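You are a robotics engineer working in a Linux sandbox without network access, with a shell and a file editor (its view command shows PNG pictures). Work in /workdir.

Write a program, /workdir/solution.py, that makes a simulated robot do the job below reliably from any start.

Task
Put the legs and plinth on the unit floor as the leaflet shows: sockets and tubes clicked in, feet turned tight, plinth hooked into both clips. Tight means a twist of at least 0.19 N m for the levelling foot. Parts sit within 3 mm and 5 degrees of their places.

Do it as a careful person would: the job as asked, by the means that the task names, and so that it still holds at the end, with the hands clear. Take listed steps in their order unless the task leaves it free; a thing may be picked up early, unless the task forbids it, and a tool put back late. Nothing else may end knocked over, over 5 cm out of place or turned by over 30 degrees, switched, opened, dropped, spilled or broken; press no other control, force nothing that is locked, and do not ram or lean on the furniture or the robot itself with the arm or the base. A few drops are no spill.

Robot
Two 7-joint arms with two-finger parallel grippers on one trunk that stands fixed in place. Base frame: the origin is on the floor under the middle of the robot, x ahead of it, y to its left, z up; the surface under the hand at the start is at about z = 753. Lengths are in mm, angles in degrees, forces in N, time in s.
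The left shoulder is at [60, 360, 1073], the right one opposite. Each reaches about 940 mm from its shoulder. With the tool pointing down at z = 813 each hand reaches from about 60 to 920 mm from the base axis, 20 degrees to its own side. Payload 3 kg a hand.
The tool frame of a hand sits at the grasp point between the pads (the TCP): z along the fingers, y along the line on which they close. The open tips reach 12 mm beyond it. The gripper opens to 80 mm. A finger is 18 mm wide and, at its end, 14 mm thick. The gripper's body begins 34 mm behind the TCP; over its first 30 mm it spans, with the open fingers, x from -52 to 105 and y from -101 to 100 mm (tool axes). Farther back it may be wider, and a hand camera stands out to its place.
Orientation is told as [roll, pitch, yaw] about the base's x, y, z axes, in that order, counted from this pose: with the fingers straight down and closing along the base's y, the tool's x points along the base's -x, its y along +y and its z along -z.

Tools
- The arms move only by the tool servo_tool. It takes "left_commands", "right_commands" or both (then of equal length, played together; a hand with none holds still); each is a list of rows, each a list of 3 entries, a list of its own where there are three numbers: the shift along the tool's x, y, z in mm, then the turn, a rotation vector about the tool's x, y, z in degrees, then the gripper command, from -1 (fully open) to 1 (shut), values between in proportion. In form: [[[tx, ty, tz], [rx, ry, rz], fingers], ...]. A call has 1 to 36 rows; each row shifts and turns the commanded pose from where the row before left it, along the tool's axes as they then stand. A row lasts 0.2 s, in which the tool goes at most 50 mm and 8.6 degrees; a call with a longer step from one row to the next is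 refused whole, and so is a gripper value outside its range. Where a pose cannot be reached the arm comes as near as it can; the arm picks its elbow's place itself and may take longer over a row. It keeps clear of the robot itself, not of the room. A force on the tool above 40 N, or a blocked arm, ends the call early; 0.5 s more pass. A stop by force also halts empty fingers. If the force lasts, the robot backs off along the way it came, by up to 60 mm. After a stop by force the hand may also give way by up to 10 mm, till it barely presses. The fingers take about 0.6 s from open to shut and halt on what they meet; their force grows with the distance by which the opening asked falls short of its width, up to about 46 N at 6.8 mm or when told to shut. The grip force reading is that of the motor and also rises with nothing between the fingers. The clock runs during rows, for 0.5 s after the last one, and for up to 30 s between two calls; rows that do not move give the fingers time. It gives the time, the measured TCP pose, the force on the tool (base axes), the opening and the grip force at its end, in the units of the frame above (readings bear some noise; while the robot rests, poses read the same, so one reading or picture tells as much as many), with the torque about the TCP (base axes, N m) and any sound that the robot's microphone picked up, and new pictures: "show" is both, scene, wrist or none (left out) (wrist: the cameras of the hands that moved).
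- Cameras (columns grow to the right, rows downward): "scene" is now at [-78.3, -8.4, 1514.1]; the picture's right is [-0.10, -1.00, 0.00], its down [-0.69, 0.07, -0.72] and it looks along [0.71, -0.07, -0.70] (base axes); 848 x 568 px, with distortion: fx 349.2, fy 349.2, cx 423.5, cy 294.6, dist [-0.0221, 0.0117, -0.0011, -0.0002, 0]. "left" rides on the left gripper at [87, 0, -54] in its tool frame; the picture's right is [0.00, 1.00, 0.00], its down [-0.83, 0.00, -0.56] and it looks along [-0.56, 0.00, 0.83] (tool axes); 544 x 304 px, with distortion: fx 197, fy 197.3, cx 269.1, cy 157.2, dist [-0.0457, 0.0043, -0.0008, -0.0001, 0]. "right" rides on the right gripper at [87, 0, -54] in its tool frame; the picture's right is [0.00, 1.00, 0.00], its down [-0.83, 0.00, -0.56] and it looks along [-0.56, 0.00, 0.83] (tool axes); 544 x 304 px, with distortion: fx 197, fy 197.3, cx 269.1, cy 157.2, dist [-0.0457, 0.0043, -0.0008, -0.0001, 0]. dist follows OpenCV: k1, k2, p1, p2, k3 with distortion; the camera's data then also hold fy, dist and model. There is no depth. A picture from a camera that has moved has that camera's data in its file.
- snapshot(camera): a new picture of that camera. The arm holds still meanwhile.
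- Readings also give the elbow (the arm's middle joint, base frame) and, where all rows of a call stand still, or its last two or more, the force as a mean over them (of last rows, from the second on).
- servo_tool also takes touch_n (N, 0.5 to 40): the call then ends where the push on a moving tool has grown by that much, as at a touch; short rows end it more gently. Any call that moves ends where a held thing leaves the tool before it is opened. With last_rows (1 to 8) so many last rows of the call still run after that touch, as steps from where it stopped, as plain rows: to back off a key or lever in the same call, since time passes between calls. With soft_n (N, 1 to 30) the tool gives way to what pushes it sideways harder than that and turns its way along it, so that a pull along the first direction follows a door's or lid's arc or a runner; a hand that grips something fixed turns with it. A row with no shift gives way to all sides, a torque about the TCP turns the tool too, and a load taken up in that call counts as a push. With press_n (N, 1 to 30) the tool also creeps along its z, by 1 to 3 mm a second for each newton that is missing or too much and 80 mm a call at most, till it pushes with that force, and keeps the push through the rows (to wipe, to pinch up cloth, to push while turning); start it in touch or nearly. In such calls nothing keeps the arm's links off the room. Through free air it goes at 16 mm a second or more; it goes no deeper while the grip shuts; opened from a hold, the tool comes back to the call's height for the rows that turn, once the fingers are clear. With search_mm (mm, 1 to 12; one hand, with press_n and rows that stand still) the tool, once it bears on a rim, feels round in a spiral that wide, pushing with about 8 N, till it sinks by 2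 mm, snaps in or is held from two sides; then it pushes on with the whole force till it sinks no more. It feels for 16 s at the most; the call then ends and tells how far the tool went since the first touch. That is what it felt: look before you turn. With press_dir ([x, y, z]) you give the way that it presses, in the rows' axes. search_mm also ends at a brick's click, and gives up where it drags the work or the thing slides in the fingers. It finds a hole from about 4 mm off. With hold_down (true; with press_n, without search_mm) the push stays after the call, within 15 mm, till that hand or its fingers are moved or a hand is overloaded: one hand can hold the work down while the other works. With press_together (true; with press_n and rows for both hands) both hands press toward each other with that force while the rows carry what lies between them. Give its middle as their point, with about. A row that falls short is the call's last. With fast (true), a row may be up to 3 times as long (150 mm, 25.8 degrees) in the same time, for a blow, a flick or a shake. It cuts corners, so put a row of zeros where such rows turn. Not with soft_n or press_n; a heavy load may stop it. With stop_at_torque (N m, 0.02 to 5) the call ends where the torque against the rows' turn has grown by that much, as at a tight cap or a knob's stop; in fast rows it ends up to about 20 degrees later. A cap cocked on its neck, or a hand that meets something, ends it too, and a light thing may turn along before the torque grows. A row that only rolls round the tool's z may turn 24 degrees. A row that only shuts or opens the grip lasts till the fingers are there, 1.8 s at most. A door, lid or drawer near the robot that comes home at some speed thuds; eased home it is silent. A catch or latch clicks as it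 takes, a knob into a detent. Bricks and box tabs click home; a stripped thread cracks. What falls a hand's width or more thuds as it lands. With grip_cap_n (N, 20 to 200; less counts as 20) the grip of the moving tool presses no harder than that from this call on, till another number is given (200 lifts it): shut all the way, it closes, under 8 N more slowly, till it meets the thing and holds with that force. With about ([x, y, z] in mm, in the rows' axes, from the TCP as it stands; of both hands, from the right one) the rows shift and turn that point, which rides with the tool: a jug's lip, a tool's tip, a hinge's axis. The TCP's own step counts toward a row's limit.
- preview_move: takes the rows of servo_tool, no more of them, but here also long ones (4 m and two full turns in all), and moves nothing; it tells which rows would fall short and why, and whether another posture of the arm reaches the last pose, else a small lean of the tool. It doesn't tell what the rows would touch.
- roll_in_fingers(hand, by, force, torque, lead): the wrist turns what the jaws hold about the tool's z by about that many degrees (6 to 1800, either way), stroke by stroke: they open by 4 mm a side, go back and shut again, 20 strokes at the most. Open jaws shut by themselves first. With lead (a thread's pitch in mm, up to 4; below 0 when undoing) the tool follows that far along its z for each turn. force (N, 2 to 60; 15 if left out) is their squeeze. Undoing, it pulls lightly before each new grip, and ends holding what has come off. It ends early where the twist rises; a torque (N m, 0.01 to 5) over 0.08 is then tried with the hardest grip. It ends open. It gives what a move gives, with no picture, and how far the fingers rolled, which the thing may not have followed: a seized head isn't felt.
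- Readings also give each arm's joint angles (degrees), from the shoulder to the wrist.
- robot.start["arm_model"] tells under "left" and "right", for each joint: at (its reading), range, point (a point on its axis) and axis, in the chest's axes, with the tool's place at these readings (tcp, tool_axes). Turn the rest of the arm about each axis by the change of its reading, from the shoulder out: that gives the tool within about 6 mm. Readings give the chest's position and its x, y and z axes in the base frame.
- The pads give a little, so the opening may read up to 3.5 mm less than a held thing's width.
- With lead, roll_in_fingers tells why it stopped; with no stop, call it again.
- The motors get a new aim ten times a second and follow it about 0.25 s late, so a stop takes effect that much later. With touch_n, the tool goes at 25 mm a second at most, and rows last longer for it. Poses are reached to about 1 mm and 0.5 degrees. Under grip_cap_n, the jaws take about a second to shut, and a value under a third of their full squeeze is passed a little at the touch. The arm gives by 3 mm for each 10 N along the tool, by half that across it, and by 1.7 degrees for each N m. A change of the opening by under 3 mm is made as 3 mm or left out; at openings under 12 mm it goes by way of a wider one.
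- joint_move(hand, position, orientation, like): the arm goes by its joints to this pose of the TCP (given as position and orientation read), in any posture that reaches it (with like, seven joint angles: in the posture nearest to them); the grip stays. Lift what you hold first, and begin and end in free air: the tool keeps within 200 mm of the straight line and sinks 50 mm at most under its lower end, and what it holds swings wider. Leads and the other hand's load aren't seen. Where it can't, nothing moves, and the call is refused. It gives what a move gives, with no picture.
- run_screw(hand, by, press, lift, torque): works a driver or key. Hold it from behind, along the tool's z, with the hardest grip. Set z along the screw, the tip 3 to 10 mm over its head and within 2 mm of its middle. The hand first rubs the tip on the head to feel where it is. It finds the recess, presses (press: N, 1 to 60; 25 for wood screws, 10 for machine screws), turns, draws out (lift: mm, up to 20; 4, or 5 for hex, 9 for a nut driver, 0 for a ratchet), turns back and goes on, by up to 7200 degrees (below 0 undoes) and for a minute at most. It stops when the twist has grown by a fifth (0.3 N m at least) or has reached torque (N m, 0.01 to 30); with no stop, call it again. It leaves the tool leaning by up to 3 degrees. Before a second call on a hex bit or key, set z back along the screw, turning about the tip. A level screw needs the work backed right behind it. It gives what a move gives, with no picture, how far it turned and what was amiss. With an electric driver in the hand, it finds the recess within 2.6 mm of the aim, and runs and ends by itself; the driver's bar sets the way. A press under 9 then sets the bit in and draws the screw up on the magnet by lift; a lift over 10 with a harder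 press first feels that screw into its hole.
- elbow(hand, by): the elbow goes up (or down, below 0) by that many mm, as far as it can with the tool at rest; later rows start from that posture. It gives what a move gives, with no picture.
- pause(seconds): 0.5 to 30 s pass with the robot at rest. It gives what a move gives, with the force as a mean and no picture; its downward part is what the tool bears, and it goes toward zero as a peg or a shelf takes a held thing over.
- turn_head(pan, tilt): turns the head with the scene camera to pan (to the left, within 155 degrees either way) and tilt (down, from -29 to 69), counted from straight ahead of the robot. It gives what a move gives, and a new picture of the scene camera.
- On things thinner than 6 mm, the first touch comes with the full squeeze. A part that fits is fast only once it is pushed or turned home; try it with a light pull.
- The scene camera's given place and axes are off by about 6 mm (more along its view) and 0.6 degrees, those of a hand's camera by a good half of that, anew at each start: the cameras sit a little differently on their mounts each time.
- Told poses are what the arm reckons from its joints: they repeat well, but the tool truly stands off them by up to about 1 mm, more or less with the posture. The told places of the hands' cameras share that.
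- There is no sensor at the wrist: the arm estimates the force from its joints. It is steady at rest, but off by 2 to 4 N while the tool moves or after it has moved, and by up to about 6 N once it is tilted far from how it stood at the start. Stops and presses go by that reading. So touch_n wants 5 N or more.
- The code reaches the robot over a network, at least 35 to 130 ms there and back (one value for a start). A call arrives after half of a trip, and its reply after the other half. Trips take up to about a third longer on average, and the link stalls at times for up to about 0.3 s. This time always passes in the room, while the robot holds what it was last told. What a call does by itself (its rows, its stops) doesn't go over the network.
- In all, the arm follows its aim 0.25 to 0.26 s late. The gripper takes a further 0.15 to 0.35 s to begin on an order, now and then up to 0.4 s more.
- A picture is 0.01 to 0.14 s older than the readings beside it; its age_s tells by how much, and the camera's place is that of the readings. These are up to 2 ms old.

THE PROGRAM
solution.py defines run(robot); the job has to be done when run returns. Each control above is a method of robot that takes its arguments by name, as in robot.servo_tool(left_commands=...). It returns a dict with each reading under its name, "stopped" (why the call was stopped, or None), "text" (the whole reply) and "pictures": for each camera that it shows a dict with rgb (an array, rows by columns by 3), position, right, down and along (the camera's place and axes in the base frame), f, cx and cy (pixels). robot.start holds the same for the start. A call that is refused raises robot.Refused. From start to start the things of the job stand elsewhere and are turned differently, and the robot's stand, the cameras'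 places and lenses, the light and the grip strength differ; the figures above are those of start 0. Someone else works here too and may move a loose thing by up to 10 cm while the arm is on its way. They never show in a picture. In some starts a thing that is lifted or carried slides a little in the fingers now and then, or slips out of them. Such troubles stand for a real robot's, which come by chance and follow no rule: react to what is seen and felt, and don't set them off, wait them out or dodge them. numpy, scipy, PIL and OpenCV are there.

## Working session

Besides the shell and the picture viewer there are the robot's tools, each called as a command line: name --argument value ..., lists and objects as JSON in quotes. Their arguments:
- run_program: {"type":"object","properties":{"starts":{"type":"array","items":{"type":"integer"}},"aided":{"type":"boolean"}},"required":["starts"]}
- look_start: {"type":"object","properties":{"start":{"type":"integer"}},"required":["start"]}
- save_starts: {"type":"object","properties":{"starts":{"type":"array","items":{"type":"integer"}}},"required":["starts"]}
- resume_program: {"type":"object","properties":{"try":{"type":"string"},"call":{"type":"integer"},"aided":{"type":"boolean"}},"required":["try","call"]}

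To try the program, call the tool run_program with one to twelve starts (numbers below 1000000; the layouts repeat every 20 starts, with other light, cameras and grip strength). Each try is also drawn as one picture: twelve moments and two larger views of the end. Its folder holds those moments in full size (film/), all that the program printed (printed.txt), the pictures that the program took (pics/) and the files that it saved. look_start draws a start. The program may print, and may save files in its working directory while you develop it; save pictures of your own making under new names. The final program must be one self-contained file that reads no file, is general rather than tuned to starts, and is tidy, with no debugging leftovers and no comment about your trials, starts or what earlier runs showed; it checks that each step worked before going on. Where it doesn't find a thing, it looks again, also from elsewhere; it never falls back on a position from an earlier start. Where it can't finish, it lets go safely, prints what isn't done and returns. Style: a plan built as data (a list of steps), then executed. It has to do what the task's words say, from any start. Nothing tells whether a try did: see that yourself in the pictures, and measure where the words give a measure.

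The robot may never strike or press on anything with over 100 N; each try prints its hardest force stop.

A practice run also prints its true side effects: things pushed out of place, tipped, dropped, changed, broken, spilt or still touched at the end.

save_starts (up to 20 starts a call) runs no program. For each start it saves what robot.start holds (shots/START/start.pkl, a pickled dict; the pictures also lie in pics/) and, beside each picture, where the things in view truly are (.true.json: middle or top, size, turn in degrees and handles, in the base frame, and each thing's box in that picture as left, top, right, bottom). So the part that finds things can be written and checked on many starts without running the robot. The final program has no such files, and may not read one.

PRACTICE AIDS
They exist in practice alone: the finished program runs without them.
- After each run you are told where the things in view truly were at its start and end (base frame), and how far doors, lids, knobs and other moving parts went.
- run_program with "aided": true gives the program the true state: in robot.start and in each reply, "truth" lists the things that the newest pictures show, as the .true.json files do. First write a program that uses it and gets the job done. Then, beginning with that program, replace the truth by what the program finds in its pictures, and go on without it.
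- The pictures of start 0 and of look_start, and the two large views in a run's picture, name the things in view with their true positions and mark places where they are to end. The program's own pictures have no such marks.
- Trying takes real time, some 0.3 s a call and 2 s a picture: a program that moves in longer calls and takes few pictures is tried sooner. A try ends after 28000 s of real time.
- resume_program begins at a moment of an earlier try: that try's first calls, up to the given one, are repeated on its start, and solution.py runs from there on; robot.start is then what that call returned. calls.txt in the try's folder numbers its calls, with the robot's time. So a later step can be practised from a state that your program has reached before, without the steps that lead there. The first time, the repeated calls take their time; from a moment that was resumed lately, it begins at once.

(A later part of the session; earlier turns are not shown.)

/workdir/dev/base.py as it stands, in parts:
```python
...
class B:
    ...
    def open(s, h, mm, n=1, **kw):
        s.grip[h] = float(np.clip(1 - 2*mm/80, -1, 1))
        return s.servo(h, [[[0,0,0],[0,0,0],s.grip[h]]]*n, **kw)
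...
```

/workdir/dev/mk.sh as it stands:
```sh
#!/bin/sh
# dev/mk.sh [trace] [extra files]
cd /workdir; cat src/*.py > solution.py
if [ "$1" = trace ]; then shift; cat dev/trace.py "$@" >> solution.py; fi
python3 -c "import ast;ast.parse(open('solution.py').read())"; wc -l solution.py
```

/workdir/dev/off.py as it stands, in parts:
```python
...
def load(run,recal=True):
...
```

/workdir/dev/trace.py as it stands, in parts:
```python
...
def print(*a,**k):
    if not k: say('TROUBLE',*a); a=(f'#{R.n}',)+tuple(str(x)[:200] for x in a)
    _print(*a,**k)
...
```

```bash
cd /workdir; awk 'NR>=150 && NR<=720' runs/029_start13/log.txt | grep -E "FIND|TROUBLE|MOVE|STEP|DROPPED|^        |MATCH|PRIOR" | cut -c1-220 | head -170
```

```text
    MOVE None 1.2s None
    MOVE fit 0.0s ('left', 'socket [769.5, 202.6, 765.5] tilt 0 yaw -7.5 ERR [-0.5, 0.6, 0.5] ttilt 0', [0.0, 0.0, 25.0], 'pitch', 0, 'twists', [-5, 2], 'spare', [75, 40])
    PRIOR take socket [769.5, 202.6, 765.5] tilt 0 yaw -7.5 ERR [-0.5, 0.6, 0.5] ttilt 0
    MATCH measure socket [770.6, 202.7, 765.5] tilt 0 yaw -7.3 ERR [0.6, 0.7, 0.5] ttilt 0 q 0.84
    PRIOR grip socket [617.6, -157.8, 821.8] tilt 0 yaw -45.2 ERR [-0.4, -0.8, 0.8] ttilt 0
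    MATCH measure_grip socket [618.0, -156.9, 821.7] tilt 1 yaw -45.4 ERR [0.0, 0.1, 0.7] ttilt 0 q 0.85
    PRIOR offer hole [618.8, -158.5, 758.4] tilt 0 yaw -0.0
    MATCH measure hole [619.2, -157.6, 758.4] tilt 0 yaw -0.0 q 0.72
    PRIOR leave socket [618.8, -158.5, 765.5] tilt 0 yaw -47.1 ERR [-1.2, -0.5, 0.5] ttilt 1
    MATCH measure socket [619.9, -158.2, 765.8] tilt 0 yaw -47.1 ERR [-0.1, -0.2, 0.8] ttilt 1 q 0.87
STEP click in the back left socket # 144
    MOVE None 1.3s None
    MOVE fit 0.0s ('left', 'socket [854.2, 202.6, 765.5] tilt 0 yaw 12.1 ERR [-0.8, 0.6, 0.5] ttilt 0', [0.0, 0.0, 25.0], 'pitch', 10, 'twists', [7, 0], 'spare', [25, 187])
    PRIOR take socket [854.2, 202.6, 765.5] tilt 0 yaw 12.1 ERR [-0.8, 0.6, 0.5] ttilt 0
    MATCH measure socket [855.9, 202.4, 765.5] tilt 0 yaw 12.0 ERR [0.9, 0.4, 0.5] ttilt 0 q 0.85
DROPPED socket at [859.19, 125.35, 835.0]
TROUBLE Trying to click in the back left socket: the socket slipped out of the left hand.
    FIND ['socket'] 2 3.5s
        socket [921.4, 101.7, 760.8] tilt 29 yaw 145.6 ERR [-2.6, 1.7, 1.8] ttilt 5 q 0.76 g 740
        socket [871.8, 123.3, 765.5] tilt 31 yaw 154.9 ERR [-4.2, 2.3, 5.5] ttilt 8 q 0.53 g 740
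    FIND ['socket'] 1 1.6s
        socket [923.9, 100.8, 759.5] tilt 0 yaw 179.6 ERR [-0.1, 0.8, 0.5] ttilt 5 q 0.78 g 740
    MOVE None 1.2s None
    MOVE None 1.1s None
    MOVE None 2.1s None
TROUBLE Trying to click in the back left socket: the socket had to be drawn clear.
    FIND ['socket'] 0 2.5s
    FIND ['socket'] 1 4.9s
        socket [832.6, 125.2, 759.5] tilt 0 yaw 180.0 ERR [-0.4, -0.8, 0.5] ttilt 2 q 0.61 g 740
    FIND ['socket'] 0 2.3s
    FIND ['socket'] 1 5.4s
        socket [823.6, 130.5, 766.5] tilt 111 yaw -170.4 ERR [-9.4, 4.5, 7.5] ttilt 2 q 0.47 g 740
    FIND ['socket'] 0 2.5s
    FIND ['socket'] 0 7.6s
    FIND ['socket'] 1 2.5s
        socket [832.3, 125.3, 759.5] tilt 0 yaw -178.9 ERR [-0.7, -0.7, 0.5] ttilt 2 q 0.63 g 740
    FIND ['socket'] 0 2.3s
    FIND ['socket'] 1 2.6s
        socket [828.8, 129.1, 766.3] tilt 33 yaw 145.2 ERR [-4.2, 3.1, 7.3] ttilt 2 q 0.51 g 740
    FIND ['socket'] 0 2.1s
    FIND ['socket'] 0 0.3s
    FIND ['socket'] 1 3.4s
        socket [832.2, 126.7, 765.5] tilt 0 yaw 8.3 ERR [-0.8, 0.7, 6.5] ttilt 2 q 0.63 g 758
    FIND ['socket'] 0 2.5s
    FIND ['socket'] 0 12.6s
    FIND ['socket'] 0 10.9s
    FIND ['socket'] 0 6.1s
    FIND ['socket'] 1 3.5s
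        socket [832.6, 125.6, 759.5] tilt 0 yaw 178.6 ERR [-0.4, -0.4, 0.5] ttilt 2 q 0.64 g 740
    FIND ['socket'] 0 2.4s
    FIND ['socket'] 0 3.5s
    FIND ['socket'] 0 0.4s
TROUBLE Trying to click in the back left socket: cannot find a socket.
    FIND ['socket'] 0 3.3s
    FIND ['socket'] 1 5.5s
        socket [833.1, 126.0, 759.5] tilt 0 yaw -178.5 ERR [0.1, 0.0, 0.5] ttilt 2 q 0.64 g 740
    FIND ['socket'] 0 2.2s
    FIND ['socket'] 1 5.4s
        socket [824.1, 130.9, 766.5] tilt 111 yaw -170.0 ERR [-8.9, 4.9, 7.5] ttilt 2 q 0.50 g 740
    FIND ['socket'] 0 2.0s
    FIND ['socket'] 0 8.8s
    FIND ['socket'] 1 2.6s
        socket [833.0, 125.4, 759.5] tilt 0 yaw -177.6 ERR [0.0, -0.6, 0.5] ttilt 2 q 0.63 g 740
    FIND ['socket'] 0 2.2s
    FIND ['socket'] 1 2.9s
        socket [829.3, 128.7, 766.2] tilt 31 yaw 147.1 ERR [-3.7, 2.7, 7.2] ttilt 2 q 0.51 g 740
    FIND ['socket'] 1 2.2s
        socket [831.3, 126.8, 763.7] tilt 5 yaw -158.8 ERR [-1.7, 0.8, 4.7] ttilt 2 q 0.56 g 758
    MOVE fit 0.0s ('left', 'socket [831.3, 126.8, 763.7] tilt 5 yaw -158.8 ERR [-1.7, 0.8, 4.7] ttilt 2', [0.0, 0.0, 25.0], 'pitch', 10, 'twists', [6, 0], 'spare', [42, 187])
    PRIOR take socket [831.3, 126.8, 763.7] tilt 5 yaw -158.8 ERR [-1.7, 0.8, 4.7] ttilt 2
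    MATCH measure socket [830.8, 127.5, 763.7] tilt 5 yaw -160.0 ERR [-2.2, 1.5, 4.7] ttilt 2 q 0.32
TROUBLE Trying to click in the back left socket: the socket is no longer where it was.
    FIND ['socket'] 1 2.4s
        socket [831.1, 126.7, 765.5] tilt 0 yaw 0.4 ERR [-1.9, 0.7, 6.5] ttilt 2 q 0.58 g 758
    FIND ['socket'] 0 2.0s
    FIND ['socket'] 1 5.6s
        socket [831.9, 125.6, 759.5] tilt 0 yaw -179.1 ERR [-1.1, -0.4, 0.5] ttilt 2 q 0.64 g 740
    FIND ['socket'] 0 2.2s
    FIND ['socket'] 1 5.1s
        socket [827.0, 129.0, 763.7] tilt 33 yaw 145.4 ERR [-6.0, 3.0, 4.7] ttilt 2 q 0.50 g 740
    FIND ['socket'] 0 1.9s
    FIND ['socket'] 0 7.1s
    FIND ['socket'] 1 2.6s
        socket [832.2, 125.3, 759.5] tilt 0 yaw 178.0 ERR [-0.8, -0.7, 0.5] ttilt 2 q 0.63 g 740
    FIND ['socket'] 0 1.9s
    FIND ['socket'] 1 2.3s
        socket [830.5, 128.1, 764.6] tilt 29 yaw 127.7 ERR [-2.5, 2.1, 5.6] ttilt 2 q 0.50 g 740
    FIND ['socket'] 0 1.8s
    FIND ['socket'] 0 0.3s
    FIND ['socket'] 1 2.4s
        socket [830.5, 127.1, 765.5] tilt 0 yaw 3.2 ERR [-2.5, 1.1, 6.5] ttilt 2 q 0.60 g 758
    FIND ['socket'] 0 1.7s
    FIND ['socket'] 0 10.8s
    FIND ['socket'] 0 8.3s
    FIND ['socket'] 0 7.7s
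    FIND ['socket'] 1 2.5s
        socket [832.5, 125.5, 759.5] tilt 0 yaw 179.1 ERR [-0.5, -0.5, 0.5] ttilt 2 q 0.61 g 740
    FIND ['socket'] 0 1.8s
    FIND ['socket'] 1 2.5s
        socket [831.4, 128.0, 762.0] tilt 5 yaw -104.5 ERR [-1.6, 2.0, 3.0] ttilt 2 q 0.60 g 758
    FIND ['socket'] 1 2.1s
        socket [831.2, 126.9, 763.6] tilt 6 yaw -138.8 ERR [-1.8, 0.9, 4.6] ttilt 2 q 0.55 g 758
    MOVE fit 0.0s ('left', 'socket [831.2, 126.9, 763.6] tilt 6 yaw -138.8 ERR [-1.8, 0.9, 4.6] ttilt 2', [0.0, 0.0, 25.0], 'pitch', 0, 'twists', [0, 0], 'spare', [16, 156])
    PRIOR take socket [831.2, 126.9, 763.6] tilt 6 yaw -138.8 ERR [-1.8, 0.9, 4.6] ttilt 2
    MATCH measure socket [831.1, 126.2, 763.6] tilt 6 yaw -138.7 ERR [-1.9, 0.2, 4.6] ttilt 2 q 0.35
    PRIOR grip socket [618.7, 37.3, 821.1] tilt 0 yaw -150.3 ERR [-1.3, 1.3, 4.1] ttilt 6
    MATCH measure_grip socket [621.1, 36.7, 817.1] tilt 6 yaw -149.9 ERR [1.1, 0.7, 0.1] ttilt 6 q 0.85
    PRIOR offer hole [618.8, 37.5, 758.4] tilt 0 yaw -0.0
    MATCH measure hole [619.3, 38.5, 758.4] tilt 0 yaw -0.0 q 0.75
    PRIOR leave socket [618.8, 37.5, 765.5] tilt 0 yaw -150.4 ERR [-1.2, -0.5, 0.5] ttilt 0
    MATCH measure socket [620.4, 38.3, 765.5] tilt 0 yaw -150.5 ERR [0.4, 0.3, 0.5] ttilt 0 q 0.88
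STEP click in the front left socket # 683
    MOVE rest [705. -60. 770.] 0 2.0s ('left', 'socket [923.9, 100.8, 759.5] tilt 0 yaw 179.6 ERR [29.9, -1.2, 0.5] ttilt 29', [9.0, 0.0, 29.0], 'pitch', 45, 'twists', [148, -88], 'spare', [2, 58])
    PRIOR take socket [923.9, 100.8, 759.5] tilt 0 yaw 179.6 ERR [29.9, -1.2, 0.5] ttilt 29
    MATCH measure socket [923.5, 100.2, 759.5] tilt 0 yaw 179.4 ERR [29.5, -1.8, 0.5] ttilt 29 q 0.04
TROUBLE Trying to click in the front left socket: the socket is no longer where it was.
    FIND ['socket'] 1 2.2s
        socket [892.9, 101.9, 760.8] tilt 29 yaw 150.9 ERR [-1.1, -0.1, 1.8] ttilt 29 q 0.74 g 740
    FIND ['socket'] 1 1.9s
        socket [893.3, 102.3, 760.8] tilt 29 yaw 160.6 ERR [-0.7, 0.3, 1.8] ttilt 29 q 0.72 g 740
    MOVE fit 0.0s ('left', 'socket [893.3, 102.3, 760.8] tilt 29 yaw 160.6 ERR [-0.7, 0.3, 1.8] ttilt 29', [0.0, 0.0, 25.0], 'pitch', 0, 'twists', [3, 6], 'spare', [15, 4])
    PRIOR take socket [893.3, 102.3, 760.8] tilt 29 yaw 160.6 ERR [-0.7, 0.3, 1.8] ttilt 29
    MATCH measure socket [894.5, 102.1, 760.8] tilt 29 yaw 159.0 ERR [0.5, 0.1, 1.8] ttilt 29 q 0.69
DROPPED socket at [854.38, 125.09, 835.0]
TROUBLE Trying to click in the front left socket: the socket slipped out of the left hand.
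```

```bash
cd /workdir; dev/mk.sh trace; cp -r src /tmp/src_030
```

```text
1724 solution.py
```

run_program --starts '[22,25,28,29,32,33]' --aided true

```text
start 22: the program ran to its end; ended at 1316 s after 772 calls; force stops 0; side effects: none; picture: runs/030_start22/film.png
truly, at the start (base frame, mm): plinth clip middle [649.0, -372.0, 766.0], turned -87.0 degrees; plinth clip middle [784.0, -380.0, 766.0], turned -89.0 degrees; plinth board middle [725.0, -451.0, 807.0], turned -180.0 degrees; leg socket middle [600.0, 202.0, 765.0], turned -90.0 degrees; leg tube middle [600.0, -300.0, 785.0], turned -90.0 degrees; levelling foot middle [600.0, 292.0, 769.0], turned -90.0 degrees; leg socket middle [685.0, 202.0, 765.0], turned -90.0 degrees; leg tube middle [685.0, -300.0, 785.0], turned -90.0 degrees; levelling foot middle [685.0, 292.0, 769.0], turned -90.0 degrees; leg socket middle [770.0, 202.0, 765.0], turned -90.0 degrees; leg tube middle [770.0, -300.0, 785.0], turned -90.0 degrees; levelling foot middle [770.0, 292.0, 769.0], turned -90.0 degrees; leg socket middle [855.0, 202.0, 765.0], turned -90.0 degrees; leg tube middle [855.0, -300.0, 785.0], turned -90.0 degrees; levelling foot middle [855.0, 292.0, 769.0], turned -90.0 degrees
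truly, at the end (base frame, mm): plinth clip middle [806.0, 38.0, 808.0], turned -91.0 degrees; plinth clip middle [804.0, -158.0, 808.0], turned -90.0 degrees; plinth board middle [842.0, -60.0, 807.0], turned -90.0 degrees; leg socket middle [792.0, -158.0, 765.0], turned -142.0 degrees; leg tube middle [792.0, -158.0, 801.0], turned -99.0 degrees; levelling foot middle [792.0, -158.0, 835.0], turned -140.0 degrees; leg socket middle [620.0, -158.0, 765.0], turned -142.0 degrees; leg tube middle [620.0, -157.0, 802.0], turned -95.0 degrees; levelling foot middle [620.0, -157.0, 835.0], turned -146.0 degrees; leg socket middle [620.0, 38.0, 765.0], turned -119.0 degrees; leg tube middle [620.0, 38.0, 801.0], turned -70.0 degrees; levelling foot middle [620.0, 38.0, 835.0], turned -116.0 degrees; leg socket middle [792.0, 38.0, 765.0], turned -144.0 degrees; leg tube middle [792.0, 38.0, 801.0], turned -103.0 degrees; levelling foot middle [792.0, 38.0, 835.0], turned -146.0 degrees; hinge screw middle [685.0, 1015.0, 759.0], turned -90.0 degrees
#772 Done: sockets and tubes clicked in, feet tight, plinth hooked into both clips.

start 25: the program ran to its end; ended at 1276 s after 799 calls; force stops 0; side effects: none; picture: runs/030_start25/film.png
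truly, at the start (base frame, mm): plinth clip middle [643.0, -395.0, 766.0], turned -90.0 degrees; plinth clip middle [765.0, -395.0, 766.0], turned -83.0 degrees; plinth board middle [725.0, -451.0, 807.0], turned -180.0 degrees; leg socket middle [600.0, 202.0, 765.0], turned -90.0 degrees; leg tube middle [600.0, -300.0, 785.0], turned -90.0 degrees; levelling foot middle [600.0, 292.0, 769.0], turned -90.0 degrees; leg socket middle [685.0, 202.0, 765.0], turned -90.0 degrees; leg tube middle [685.0, -300.0, 785.0], turned -90.0 degrees; levelling foot middle [685.0, 292.0, 769.0], turned -90.0 degrees; leg socket middle [770.0, 202.0, 765.0], turned -90.0 degrees; leg tube middle [770.0, -300.0, 785.0], turned -90.0 degrees; levelling foot middle [770.0, 292.0, 769.0], turned -90.0 degrees; leg socket middle [855.0, 202.0, 765.0], turned -90.0 degrees; leg tube middle [855.0, -300.0, 785.0], turned -90.0 degrees; levelling foot middle [855.0, 292.0, 769.0], turned -90.0 degrees
truly, at the end (base frame, mm): plinth clip middle [804.0, -158.0, 809.0], turned -90.0 degrees; plinth clip middle [805.0, 38.0, 808.0], turned -90.0 degrees; plinth board middle [841.0, -60.0, 807.0], turned -90.0 degrees; leg socket middle [792.0, -158.0, 765.0], turned -144.0 degrees; leg tube middle [792.0, -158.0, 801.0], turned -111.0 degrees; levelling foot middle [791.0, -157.0, 835.0], turned -143.0 degrees; leg socket middle [620.0, -158.0, 765.0], turned -127.0 degrees; leg tube middle [620.0, -158.0, 801.0], turned -88.0 degrees; levelling foot middle [620.0, -157.0, 835.0], turned -142.0 degrees; leg socket middle [620.0, 38.0, 765.0], turned -122.0 degrees; leg tube middle [620.0, 39.0, 802.0], turned -84.0 degrees; levelling foot middle [619.0, 39.0, 835.0], turned -132.0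 degrees; leg socket middle [792.0, 38.0, 765.0], turned -124.0 degrees; leg tube middle [792.0, 38.0, 801.0], turned -77.0 degrees; levelling foot middle [792.0, 38.0, 835.0], turned -126.0 degrees
#242 Trying to slip a clip onto the front left tube: the clip is no longer where it was.
#799 Done: sockets and tubes clicked in, feet tight, plinth hooked into both clips.

start 28: the program ran to its end; ended at 1311 s after 780 calls; force stops 0; side effects: none; picture: runs/030_start28/film.png
truly, at the start (base frame, mm): plinth clip middle [617.0, -390.0, 766.0], turned -95.0 degrees; plinth clip middle [726.0, -379.0, 766.0], turned -89.0 degrees; plinth board middle [725.0, -451.0, 807.0], turned -180.0 degrees; leg socket middle [600.0, 202.0, 765.0], turned -90.0 degrees; leg tube middle [600.0, -300.0, 785.0], turned -90.0 degrees; levelling foot middle [600.0, 292.0, 769.0], turned -90.0 degrees; leg socket middle [685.0, 202.0, 765.0], turned -90.0 degrees; leg tube middle [685.0, -300.0, 785.0], turned -90.0 degrees; levelling foot middle [685.0, 292.0, 769.0], turned -90.0 degrees; leg socket middle [770.0, 202.0, 765.0], turned -90.0 degrees; leg tube middle [770.0, -300.0, 785.0], turned -90.0 degrees; levelling foot middle [770.0, 292.0, 769.0], turned -90.0 degrees; leg socket middle [855.0, 202.0, 765.0], turned -90.0 degrees; leg tube middle [855.0, -300.0, 785.0], turned -90.0 degrees; levelling foot middle [855.0, 292.0, 769.0], turned -90.0 degrees
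truly, at the end (base frame, mm): plinth clip middle [804.0, -158.0, 808.0], turned -90.0 degrees; plinth clip middle [805.0, 39.0, 808.0], turned -91.0 degrees; plinth board middle [841.0, -60.0, 807.0], turned -90.0 degrees; leg socket middle [792.0, -158.0, 765.0], turned -142.0 degrees; leg tube middle [792.0, -158.0, 801.0], turned -96.0 degrees; levelling foot middle [791.0, -158.0, 835.0], turned -143.0 degrees; leg socket middle [620.0, -158.0, 765.0], turned -133.0 degrees; leg tube middle [620.0, -158.0, 801.0], turned -97.0 degrees; levelling foot middle [620.0, -158.0, 835.0], turned -135.0 degrees; leg socket middle [620.0, 38.0, 765.0], turned -107.0 degrees; leg tube middle [620.0, 38.0, 801.0], turned -64.0 degrees; levelling foot middle [620.0, 38.0, 835.0], turned -113.0 degrees; leg socket middle [792.0, 38.0, 765.0], turned -126.0 degrees; leg tube middle [792.0, 38.0, 801.0], turned -89.0 degrees; levelling foot middle [792.0, 38.0, 835.0], turned -134.0 degrees
#780 Done: sockets and tubes clicked in, feet tight, plinth hooked into both clips.

start 29: the program ran to its end; ended at 1425 s after 866 calls; force stops 0; side effects: none; picture: runs/030_start29/film.png
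truly, at the start (base frame, mm): plinth clip middle [688.0, -394.0, 766.0], turned -98.0 degrees; plinth clip middle [832.0, -372.0, 766.0], turned -80.0 degrees; plinth board middle [725.0, -451.0, 807.0], turned -180.0 degrees; leg socket middle [600.0, 202.0, 765.0], turned -90.0 degrees; leg tube middle [600.0, -300.0, 785.0], turned -90.0 degrees; levelling foot middle [600.0, 292.0, 769.0], turned -90.0 degrees; leg socket middle [685.0, 202.0, 765.0], turned -90.0 degrees; leg tube middle [685.0, -300.0, 785.0], turned -90.0 degrees; levelling foot middle [685.0, 292.0, 769.0], turned -90.0 degrees; leg socket middle [770.0, 202.0, 765.0], turned -90.0 degrees; leg tube middle [770.0, -300.0, 785.0], turned -90.0 degrees; levelling foot middle [770.0, 292.0, 769.0], turned -90.0 degrees; leg socket middle [855.0, 202.0, 765.0], turned -90.0 degrees; leg tube middle [855.0, -300.0, 785.0], turned -90.0 degrees; levelling foot middle [855.0, 292.0, 769.0], turned -90.0 degrees
truly, at the end (base frame, mm): plinth clip middle [805.0, -159.0, 808.0], turned -90.0 degrees; plinth clip middle [805.0, 37.0, 808.0], turned -91.0 degrees; plinth board middle [842.0, -61.0, 807.0], turned -90.0 degrees; leg socket middle [792.0, -158.0, 765.0], turned -137.0 degrees; leg tube middle [792.0, -158.0, 801.0], turned -106.0 degrees; levelling foot middle [792.0, -159.0, 835.0], turned -144.0 degrees; leg socket middle [620.0, -158.0, 765.0], turned -133.0 degrees; leg tube middle [620.0, -158.0, 801.0], turned -102.0 degrees; levelling foot middle [620.0, -158.0, 835.0], turned -139.0 degrees; leg socket middle [620.0, 38.0, 765.0], turned -126.0 degrees; leg tube middle [620.0, 38.0, 802.0], turned -53.0 degrees; levelling foot middle [620.0, 38.0, 835.0], turned -128.0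 degrees; leg socket middle [792.0, 38.0, 765.0], turned -134.0 degrees; leg tube middle [792.0, 38.0, 801.0], turned -94.0 degrees; levelling foot middle [792.0, 38.0, 835.0], turned -137.0 degrees
#205 Trying to click in the back left tube: the tube slipped out of the right hand.
#340 Trying to slip a clip onto the front right tube: the clip slipped out of the right hand.
#866 Done: sockets and tubes clicked in, feet tight, plinth hooked into both clips.

start 32: the program ran to its end; ended at 1359 s after 803 calls; force stops 0; side effects: none; picture: runs/030_start32/film.png
truly, at the start (base frame, mm): plinth clip middle [688.0, -375.0, 766.0], turned -88.0 degrees; plinth clip middle [836.0, -392.0, 766.0], turned -96.0 degrees; plinth board middle [725.0, -451.0, 807.0], turned -180.0 degrees; leg socket middle [600.0, 202.0, 765.0], turned -90.0 degrees; leg tube middle [600.0, -300.0, 785.0], turned -90.0 degrees; levelling foot middle [600.0, 292.0, 769.0], turned -90.0 degrees; leg socket middle [685.0, 202.0, 765.0], turned -90.0 degrees; leg tube middle [685.0, -300.0, 785.0], turned -90.0 degrees; levelling foot middle [685.0, 292.0, 769.0], turned -90.0 degrees; leg socket middle [770.0, 202.0, 765.0], turned -90.0 degrees; leg tube middle [770.0, -300.0, 785.0], turned -90.0 degrees; levelling foot middle [770.0, 292.0, 769.0], turned -90.0 degrees; leg socket middle [855.0, 202.0, 765.0], turned -90.0 degrees; leg tube middle [855.0, -300.0, 785.0], turned -90.0 degrees; levelling foot middle [855.0, 292.0, 769.0], turned -90.0 degrees
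truly, at the end (base frame, mm): plinth clip middle [805.0, 37.0, 809.0], turned -91.0 degrees; plinth clip middle [805.0, -160.0, 809.0], turned -90.0 degrees; plinth board middle [843.0, -62.0, 807.0], turned -90.0 degrees; leg socket middle [792.0, -158.0, 766.0], turned -139.0 degrees; leg tube middle [792.0, -159.0, 802.0], turned -96.0 degrees; levelling foot middle [791.0, -159.0, 836.0], turned -142.0 degrees; leg socket middle [620.0, -158.0, 765.0], turned -137.0 degrees; leg tube middle [619.0, -158.0, 802.0], turned -93.0 degrees; levelling foot middle [619.0, -159.0, 835.0], turned -140.0 degrees; leg socket middle [620.0, 38.0, 766.0], turned -116.0 degrees; leg tube middle [619.0, 37.0, 802.0], turned -71.0 degrees; levelling foot middle [619.0, 36.0, 836.0], turned -131.0 degrees; leg socket middle [792.0, 38.0, 766.0], turned -123.0 degrees; leg tube middle [792.0, 37.0, 802.0], turned -93.0 degrees; levelling foot middle [791.0, 37.0, 836.0], turned -142.0 degrees
#803 Done: sockets and tubes clicked in, feet tight, plinth hooked into both clips.

start 33: the program ran to its end; ended at 1265 s after 780 calls; force stops 0; side effects: none; picture: runs/030_start33/film.png
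truly, at the start (base frame, mm): plinth clip middle [648.0, -383.0, 766.0], turned -69.0 degrees; plinth clip middle [818.0, -384.0, 766.0], turned -105.0 degrees; plinth board middle [725.0, -451.0, 807.0], turned -180.0 degrees; leg socket middle [600.0, 202.0, 765.0], turned -90.0 degrees; leg tube middle [600.0, -300.0, 785.0], turned -90.0 degrees; levelling foot middle [600.0, 292.0, 769.0], turned -90.0 degrees; leg socket middle [685.0, 202.0, 765.0], turned -90.0 degrees; leg tube middle [685.0, -300.0, 785.0], turned -90.0 degrees; levelling foot middle [685.0, 292.0, 769.0], turned -90.0 degrees; leg socket middle [770.0, 202.0, 765.0], turned -90.0 degrees; leg tube middle [770.0, -300.0, 785.0], turned -90.0 degrees; levelling foot middle [770.0, 292.0, 769.0], turned -90.0 degrees; leg socket middle [855.0, 202.0, 765.0], turned -90.0 degrees; leg tube middle [855.0, -300.0, 785.0], turned -90.0 degrees; levelling foot middle [855.0, 292.0, 769.0], turned -90.0 degrees
truly, at the end (base frame, mm): plinth clip middle [805.0, 38.0, 809.0], turned -90.0 degrees; plinth clip middle [804.0, -158.0, 808.0], turned -89.0 degrees; plinth board middle [842.0, -60.0, 807.0], turned -90.0 degrees; leg socket middle [792.0, -158.0, 765.0], turned -140.0 degrees; leg tube middle [792.0, -158.0, 801.0], turned -95.0 degrees; levelling foot middle [792.0, -158.0, 835.0], turned -138.0 degrees; leg socket middle [620.0, -158.0, 765.0], turned -134.0 degrees; leg tube middle [620.0, -158.0, 801.0], turned -95.0 degrees; levelling foot middle [620.0, -158.0, 835.0], turned -137.0 degrees; leg socket middle [620.0, 38.0, 765.0], turned -117.0 degrees; leg tube middle [620.0, 38.0, 802.0], turned -80.0 degrees; levelling foot middle [620.0, 37.0, 835.0], turned -120.0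 degrees; leg socket middle [792.0, 38.0, 765.0], turned -131.0 degrees; leg tube middle [792.0, 38.0, 802.0], turned -78.0 degrees; levelling foot middle [791.0, 38.0, 835.0], turned -133.0 degrees
#780 Done: sockets and tubes clicked in, feet tight, plinth hooked into both clips.
```

```bash
cd /workdir; for s in 22 25 28 29 32 33; do echo == $s; awk '/STEP hook/{f=1} f' runs/030_start$s/log.txt | grep -E "PINS|MATCH|TROUBLE|MOVE" | cut -c1-200; done
```

```text
== 22
    PINS OFF None
    MOVE fit 0.0s ('right', 'plinth [723.6, -451.1, 807.2] tilt 0 yaw -90.4 ERR [-1.4, -0.1, 0.2] ttilt 0 tyaw -90.0', [0.0, -62.0, 94.0], 'pitch', 30, 'twists', [-13, -83], 'spare', [280, 4])
    MATCH measure plinth [723.6, -451.4, 807.2] tilt 0 yaw -90.2 ERR [-1.4, -0.4, 0.2] ttilt 0 tyaw -90.0 q 0.36
    MATCH measure_grip plinth [844.3, -59.6, 833.9] tilt 0 yaw -0.2 ERR [1.3, 0.4, 0.9] ttilt 0 tyaw 0.0 q 0.56
    MATCH measure socket [793.2, 38.3, 765.2] tilt 0 yaw -31.6 ERR [1.2, 0.3, 0.2] ttilt 0 q 0.83
    MATCH see_plinth plinth [841.6, -59.2, 807.4] tilt 0 yaw -1.2 ERR [-0.4, 0.8, 0.4] ttilt 0 tyaw 0.0 q 0.52
    MATCH see_eye clip [805.9, 38.8, 808.2] tilt 0 yaw -1.7 ERR [-0.1, 0.8, 0.2] ttilt 0 tyaw -1.0 q 0.63
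    MATCH see_eye clip [802.8, -157.1, 808.2] tilt 0 yaw 0.7 ERR [-1.2, 0.9, 0.2] ttilt 0 tyaw 0.0 q 0.57
    MATCH measure socket [792.9, 38.2, 765.2] tilt 0 yaw -31.6 ERR [0.9, 0.2, 0.2] ttilt 0 q 0.81
    MATCH measure socket [790.8, -157.2, 765.2] tilt 0 yaw -30.8 ERR [-1.2, 0.8, 0.2] ttilt 0 q 0.76
    PINS OFF [-0.71, 0.33, 0.0]
TROUBLE Done: sockets and tubes clicked in, feet tight, plinth hooked into both clips.
== 25
    PINS OFF None
    MOVE fit 0.0s ('right', 'plinth [724.9, -450.3, 807.5] tilt 0 yaw -90.2 ERR [-0.1, 0.7, 0.5] ttilt 0 tyaw -90.0', [0.0, -62.0, 94.0], 'pitch', 30, 'twists', [-13, -83], 'spare', [279, 4])
    MATCH measure plinth [725.4, -450.8, 807.5] tilt 0 yaw -90.2 ERR [0.4, 0.2, 0.5] ttilt 0 tyaw -90.0 q 0.40
    MATCH measure_grip plinth [843.4, -59.6, 833.8] tilt 0 yaw -0.5 ERR [1.4, 0.4, 0.8] ttilt 0 tyaw 0.0 q 0.65
    MATCH measure socket [793.0, 37.8, 765.5] tilt 0 yaw -15.4 ERR [1.0, -0.2, 0.5] ttilt 0 q 0.81
    MATCH see_plinth plinth [841.8, -59.2, 807.3] tilt 0 yaw -0.6 ERR [0.8, 0.8, 0.3] ttilt 0 tyaw 0.0 q 0.63
    MATCH see_eye clip [805.4, 39.2, 808.5] tilt 0 yaw -1.1 ERR [0.4, 1.2, 0.5] ttilt 0 tyaw 0.0 q 0.64
    MATCH see_eye clip [803.9, -156.9, 808.5] tilt 0 yaw 0.8 ERR [-0.1, 1.1, -0.5] ttilt 1 tyaw 0.0 q 0.58
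    MATCH measure socket [792.9, 38.2, 765.5] tilt 0 yaw -15.4 ERR [0.9, 0.2, 0.5] ttilt 0 q 0.79
    MATCH measure socket [791.8, -156.6, 765.5] tilt 0 yaw -29.8 ERR [-0.2, 1.4, 0.5] ttilt 1 q 0.74
    PINS OFF [-1.18, 0.16, 0.0]
TROUBLE Done: sockets and tubes clicked in, feet tight, plinth hooked into both clips.
== 28
    PINS OFF None
    MOVE fit 0.0s ('right', 'plinth [723.7, -452.4, 807.4] tilt 0 yaw -90.2 ERR [-1.3, -1.4, 0.4] ttilt 0 tyaw -90.0', [0.0, -62.0, 94.0], 'pitch', 30, 'twists', [-14, -83], 'spare', [280, 5])
    MATCH measure plinth [723.7, -452.9, 807.4] tilt 0 yaw -90.0 ERR [-1.3, -1.9, 0.4] ttilt 0 tyaw -90.0 q 0.49
    MATCH measure_grip plinth [842.2, -59.9, 833.5] tilt 0 yaw -0.3 ERR [0.2, 0.1, 1.5] ttilt 0 tyaw 0.0 q 0.63
    MATCH measure socket [792.3, 38.3, 765.4] tilt 0 yaw -14.7 ERR [0.3, 0.3, 0.4] ttilt 0 q 0.84
    MATCH see_plinth plinth [840.7, -59.7, 807.9] tilt 0 yaw -0.0 ERR [-0.3, 0.3, 0.9] ttilt 0 tyaw 0.0 q 0.60
    MATCH see_eye clip [804.8, 39.2, 808.4] tilt 0 yaw -1.0 ERR [-0.2, 0.2, 0.4] ttilt 0 tyaw -1.0 q 0.63
    MATCH see_eye clip [802.8, -158.7, 808.4] tilt 0 yaw 0.9 ERR [-1.2, -0.7, 0.4] ttilt 0 tyaw 0.0 q 0.59
    MATCH measure socket [791.9, 38.4, 765.4] tilt 0 yaw -14.7 ERR [-0.1, 0.4, 0.4] ttilt 0 q 0.84
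    MATCH measure socket [790.9, -158.5, 765.4] tilt 0 yaw -30.2 ERR [-1.1, -0.5, 0.4] ttilt 0 q 0.85
    PINS OFF [-1.06, 0.42, 0.0]
TROUBLE Done: sockets and tubes clicked in, feet tight, plinth hooked into both clips.
== 29
    PINS OFF None
    MOVE fit 0.0s ('right', 'plinth [725.0, -451.4, 807.3] tilt 0 yaw -90.3 ERR [0.0, -0.4, 0.3] ttilt 0 tyaw -90.0', [0.0, -62.0, 94.0], 'pitch', 30, 'twists', [-13, -83], 'spare', [279, 4])
    MATCH measure plinth [723.1, -451.1, 807.3] tilt 0 yaw -90.4 ERR [-1.9, -0.1, 0.3] ttilt 0 tyaw -90.0 q 0.55
    MATCH measure_grip plinth [840.1, -60.3, 831.2] tilt 1 yaw -0.5 ERR [-1.9, -0.3, 0.2] ttilt 1 tyaw 0.0 q 0.67
    MATCH measure socket [791.0, 37.2, 765.3] tilt 0 yaw -15.8 ERR [-1.0, -0.8, 0.3] ttilt 0 q 0.77
    MATCH see_plinth plinth [842.5, -60.9, 806.9] tilt 1 yaw 0.6 ERR [0.5, 0.1, -0.1] ttilt 0 tyaw 0.0 q 0.50
    MATCH see_eye clip [803.3, 37.8, 808.3] tilt 0 yaw -2.9 ERR [-1.7, 0.8, 0.3] ttilt 0 tyaw -1.0 q 0.58
    MATCH see_eye clip [804.9, -158.7, 808.3] tilt 0 yaw -0.4 ERR [-0.1, 0.3, 0.3] ttilt 0 tyaw 0.0 q 0.61
    MATCH measure socket [791.2, 37.5, 765.3] tilt 0 yaw -15.8 ERR [-0.8, -0.5, 0.3] ttilt 0 q 0.65
    MATCH measure socket [792.1, -157.4, 765.3] tilt 0 yaw -29.4 ERR [0.1, 0.6, 0.3] ttilt 0 q 0.69
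    PINS OFF [0.09, -0.9, 0.0]
TROUBLE Done: sockets and tubes clicked in, feet tight, plinth hooked into both clips.
== 32
    PINS OFF None
    MOVE fit 0.0s ('right', 'plinth [723.7, -453.1, 806.7] tilt 0 yaw -90.1 ERR [-1.3, -2.1, -0.3] ttilt 0 tyaw -90.0', [0.0, -62.0, 94.0], 'pitch', 30, 'twists', [-14, -83], 'spare', [279, 5])
    MATCH measure plinth [723.9, -453.4, 806.7] tilt 0 yaw -90.0 ERR [-1.1, -2.4, -0.3] ttilt 0 tyaw -90.0 q 0.49
    MATCH measure_grip plinth [841.5, -59.4, 832.3] tilt 0 yaw 0.1 ERR [0.5, 1.6, 0.3] ttilt 0 tyaw 0.0 q 0.58
    MATCH measure socket [790.9, 38.5, 764.7] tilt 0 yaw -13.4 ERR [-1.1, 0.5, -1.3] ttilt 1 q 0.70
    MATCH see_plinth plinth [839.5, -60.4, 806.8] tilt 0 yaw -0.5 ERR [-0.5, 0.6, -0.2] ttilt 0 tyaw 0.0 q 0.63
    MATCH see_eye clip [802.9, 38.6, 807.7] tilt 0 yaw -0.9 ERR [-0.1, 1.6, -1.3] ttilt 1 tyaw 1.0 q 0.59
    MATCH see_eye clip [802.3, -160.6, 807.7] tilt 0 yaw 1.0 ERR [-1.7, -1.6, -1.3] ttilt 1 tyaw 1.0 q 0.60
    MATCH measure socket [790.8, 38.3, 764.7] tilt 0 yaw -13.4 ERR [-1.2, 0.3, -1.3] ttilt 1 q 0.74
    MATCH measure socket [790.4, -159.6, 764.7] tilt 0 yaw -30.2 ERR [-1.6, -1.6, -1.3] ttilt 1 q 0.84
    PINS OFF [-1.63, 0.25, 0.0]
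    MATCH see_plinth plinth [841.7, -60.7, 806.5] tilt 0 yaw -0.5 ERR [-1.3, 1.3, -0.5] ttilt 0 tyaw 0.0 q 0.62
    MATCH see_eye clip [804.3, 38.4, 807.7] tilt 0 yaw -3.3 ERR [-0.7, 1.4, -1.3] ttilt 1 tyaw -1.0 q 0.58
    MATCH see_eye clip [803.0, -160.5, 807.7] tilt 0 yaw 0.3 ERR [-2.0, -0.5, -1.3] ttilt 1 tyaw 0.0 q 0.60
    MATCH measure socket [790.8, 38.4, 764.7] tilt 0 yaw -13.4 ERR [-1.2, 0.4, -1.3] ttilt 1 q 0.76
    MATCH measure socket [790.2, -159.4, 764.7] tilt 0 yaw -30.2 ERR [-1.8, -1.4, -1.3] ttilt 1 q 0.83
    PINS OFF [0.61, -0.23, 0.0]
TROUBLE Done: sockets and tubes clicked in, feet tight, plinth hooked into both clips.
== 33
    PINS OFF None
    MOVE fit 0.0s ('right', 'plinth [726.0, -451.5, 807.3] tilt 0 yaw -90.1 ERR [1.0, -0.5, 0.3] ttilt 0 tyaw -90.0', [0.0, -62.0, 94.0], 'pitch', 30, 'twists', [-14, -83], 'spare', [278, 3])
    MATCH measure plinth [726.2, -451.5, 807.3] tilt 0 yaw -90.0 ERR [1.2, -0.5, 0.3] ttilt 0 tyaw -90.0 q 0.54
    MATCH measure_grip plinth [842.8, -60.8, 833.3] tilt 0 yaw 0.4 ERR [0.8, 1.2, 0.3] ttilt 0 tyaw 0.0 q 0.61
    MATCH measure socket [792.1, 38.5, 765.3] tilt 0 yaw -15.3 ERR [0.1, 0.5, 0.3] ttilt 0 q 0.81
    MATCH see_plinth plinth [842.1, -59.6, 808.2] tilt 0 yaw -0.0 ERR [0.1, 0.4, 1.2] ttilt 0 tyaw 0.0 q 0.68
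    MATCH see_eye clip [804.9, 39.2, 808.3] tilt 0 yaw 0.2 ERR [-0.1, 1.2, -0.7] ttilt 0 tyaw 0.0 q 0.64
    MATCH see_eye clip [804.8, -158.1, 808.3] tilt 0 yaw 1.7 ERR [0.8, -0.1, 0.3] ttilt 0 tyaw 1.0 q 0.61
    MATCH measure socket [792.2, 38.6, 765.3] tilt 0 yaw -15.3 ERR [0.2, 0.6, 0.3] ttilt 0 q 0.84
    MATCH measure socket [792.7, -157.8, 765.3] tilt 0 yaw -30.6 ERR [0.7, 0.2, 0.3] ttilt 0 q 0.84
    PINS OFF [-0.68, -0.09, 0.0]
TROUBLE Done: sockets and tubes clicked in, feet tight, plinth hooked into both clips.
```

View /workdir/runs/030_start32/film.png

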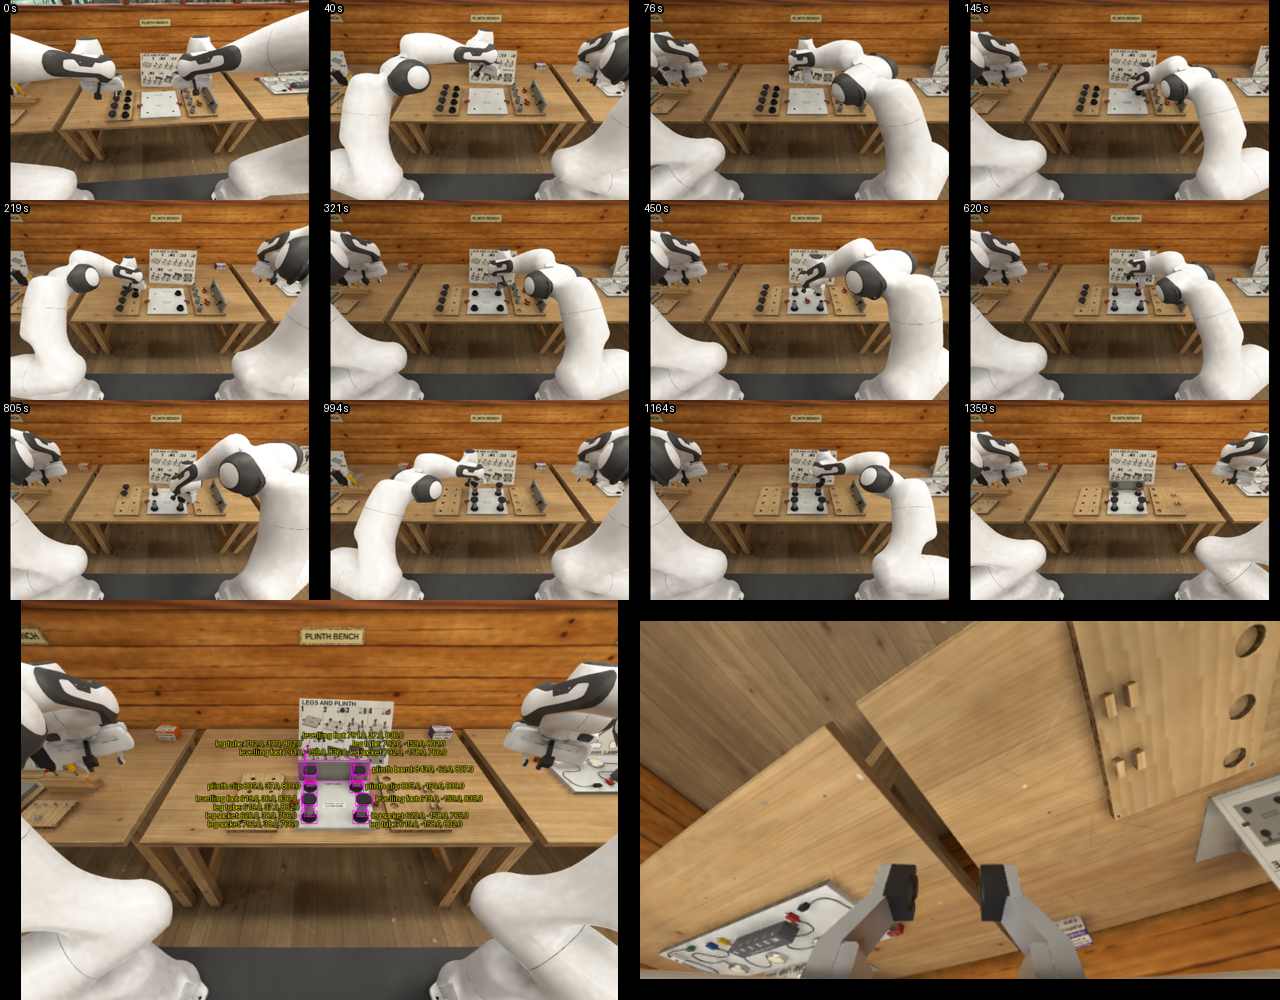

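```bash
cd /workdir; python3 - <<'E'
import pickle,glob
last={}
for f in sorted(glob.glob('runs/030_start32/v*.pkl')):
    d=pickle.load(open(f,'rb'))
    out=[]
    for t in d['truth'] or []:
        c=t['centre']
        if t['name'] in('leg socket','leg tube','levelling foot') and -200<c[1]<80 and c[2]<850:
            k=(t['name'],round(c[0]/100),round(c[1]/100))
            v=(tuple(c),t['tilt'])
            if last.get(k)!=v: out.append(f"{t['name'].split()[-1]}{[int(x) for x in c]}t{t['tilt']}"); last[k]=v
    if out: print(f[-15:],' '.join(out))
E
grep -n STEP runs/030_start32/log.txt
```

```text
v0078_right.pkl socket[790, -160, 821]t0
v0088_right.pkl socket[792, -158, 765]t0
/v0102_left.pkl socket[617, -160, 821]t1
/v0112_left.pkl socket[620, -158, 765]t0
/v0123_left.pkl socket[618, 35, 821]t1
/v0133_left.pkl socket[620, 38, 765]t1
/v0145_left.pkl socket[790, 36, 822]t0
/v0155_left.pkl socket[792, 38, 765]t0
v0169_right.pkl tube[791, -159, 837]t1
v0178_right.pkl tube[792, -158, 801]t0
v0189_right.pkl tube[619, -159, 837]t1
v0198_right.pkl tube[620, -158, 801]t0
v0207_right.pkl tube[620, 38, 836]t1
v0216_right.pkl socket[620, 38, 765]t0 tube[620, 38, 801]t0
v0227_right.pkl tube[792, 37, 836]t1
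v0236_right.pkl tube[792, 38, 801]t0
v0322_right.pkl socket[792, -158, 765]t1 tube[791, -158, 801]t1 foot[791, -158, 847]t1
v0380_right.pkl tube[792, -159, 802]t1 foot[792, -159, 836]t1
/v0402_left.pkl socket[620, -158, 765]t1 tube[620, -158, 801]t1 foot[621, -158, 847]t1
v0471_right.pkl tube[619, -158, 802]t1 foot[619, -159, 835]t1
/v0495_left.pkl socket[620, 38, 765]t1 tube[620, 38, 802]t1 foot[620, 39, 847]t1
/v0561_left.pkl socket[620, 38, 766]t1 tube[619, 37, 802]t1 foot[619, 36, 836]t1
/v0580_left.pkl socket[792, 38, 765]t1 tube[793, 38, 802]t1 foot[793, 39, 847]t1
/v0639_left.pkl socket[792, 38, 766]t1 tube[791, 37, 802]t1 foot[790, 37, 836]t1
/v0652_left.pkl socket[792, 38, 765]t0 tube[792, 38, 801]t0 foot[792, 38, 835]t0
/v0663_left.pkl socket[792, 38, 766]t1 tube[791, 37, 802]t1 foot[791, 37, 836]t1
v0677_right.pkl socket[792, -158, 765]t0 tube[792, -158, 801]t0 foot[792, -158, 835]t0
v0687_right.pkl foot[792, -159, 835]t0
v0698_right.pkl socket[792, -158, 766]t1 tube[792, -159, 802]t1 foot[791, -159, 836]t1
/v0779_left.pkl tube[792, 37, 802]t1
1:STEP find the unit floor # 0
43:STEP find the parts # 45
81:STEP click in the front right socket # 65
113:STEP click in the back right socket # 88
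146:STEP click in the back left socket # 112
176:STEP click in the front left socket # 133
207:STEP click in the front right tube # 155
239:STEP click in the back right tube # 178
268:STEP click in the back left tube # 198
295:STEP click in the front left tube # 216
324:STEP slip a clip onto the front left tube # 236
378:STEP slip a clip onto the front right tube # 279
411:STEP set the front right foot into its tube # 303
439:STEP turn the front right foot tight # 322
506:STEP set the back right foot into its tube # 380
537:STEP turn the back right foot tight # 402
616:STEP set the back left foot into its tube # 471
649:STEP turn the back left foot tight # 495
725:STEP set the front left foot into its tube # 561
753:STEP turn the front left foot tight # 580
821:STEP aim the front left clip at the plinth's side # 639
851:STEP aim the front right clip at the plinth's side # 663
894:STEP hook the plinth into both clips # 698
1002:STEP take the hands clear # 802
```

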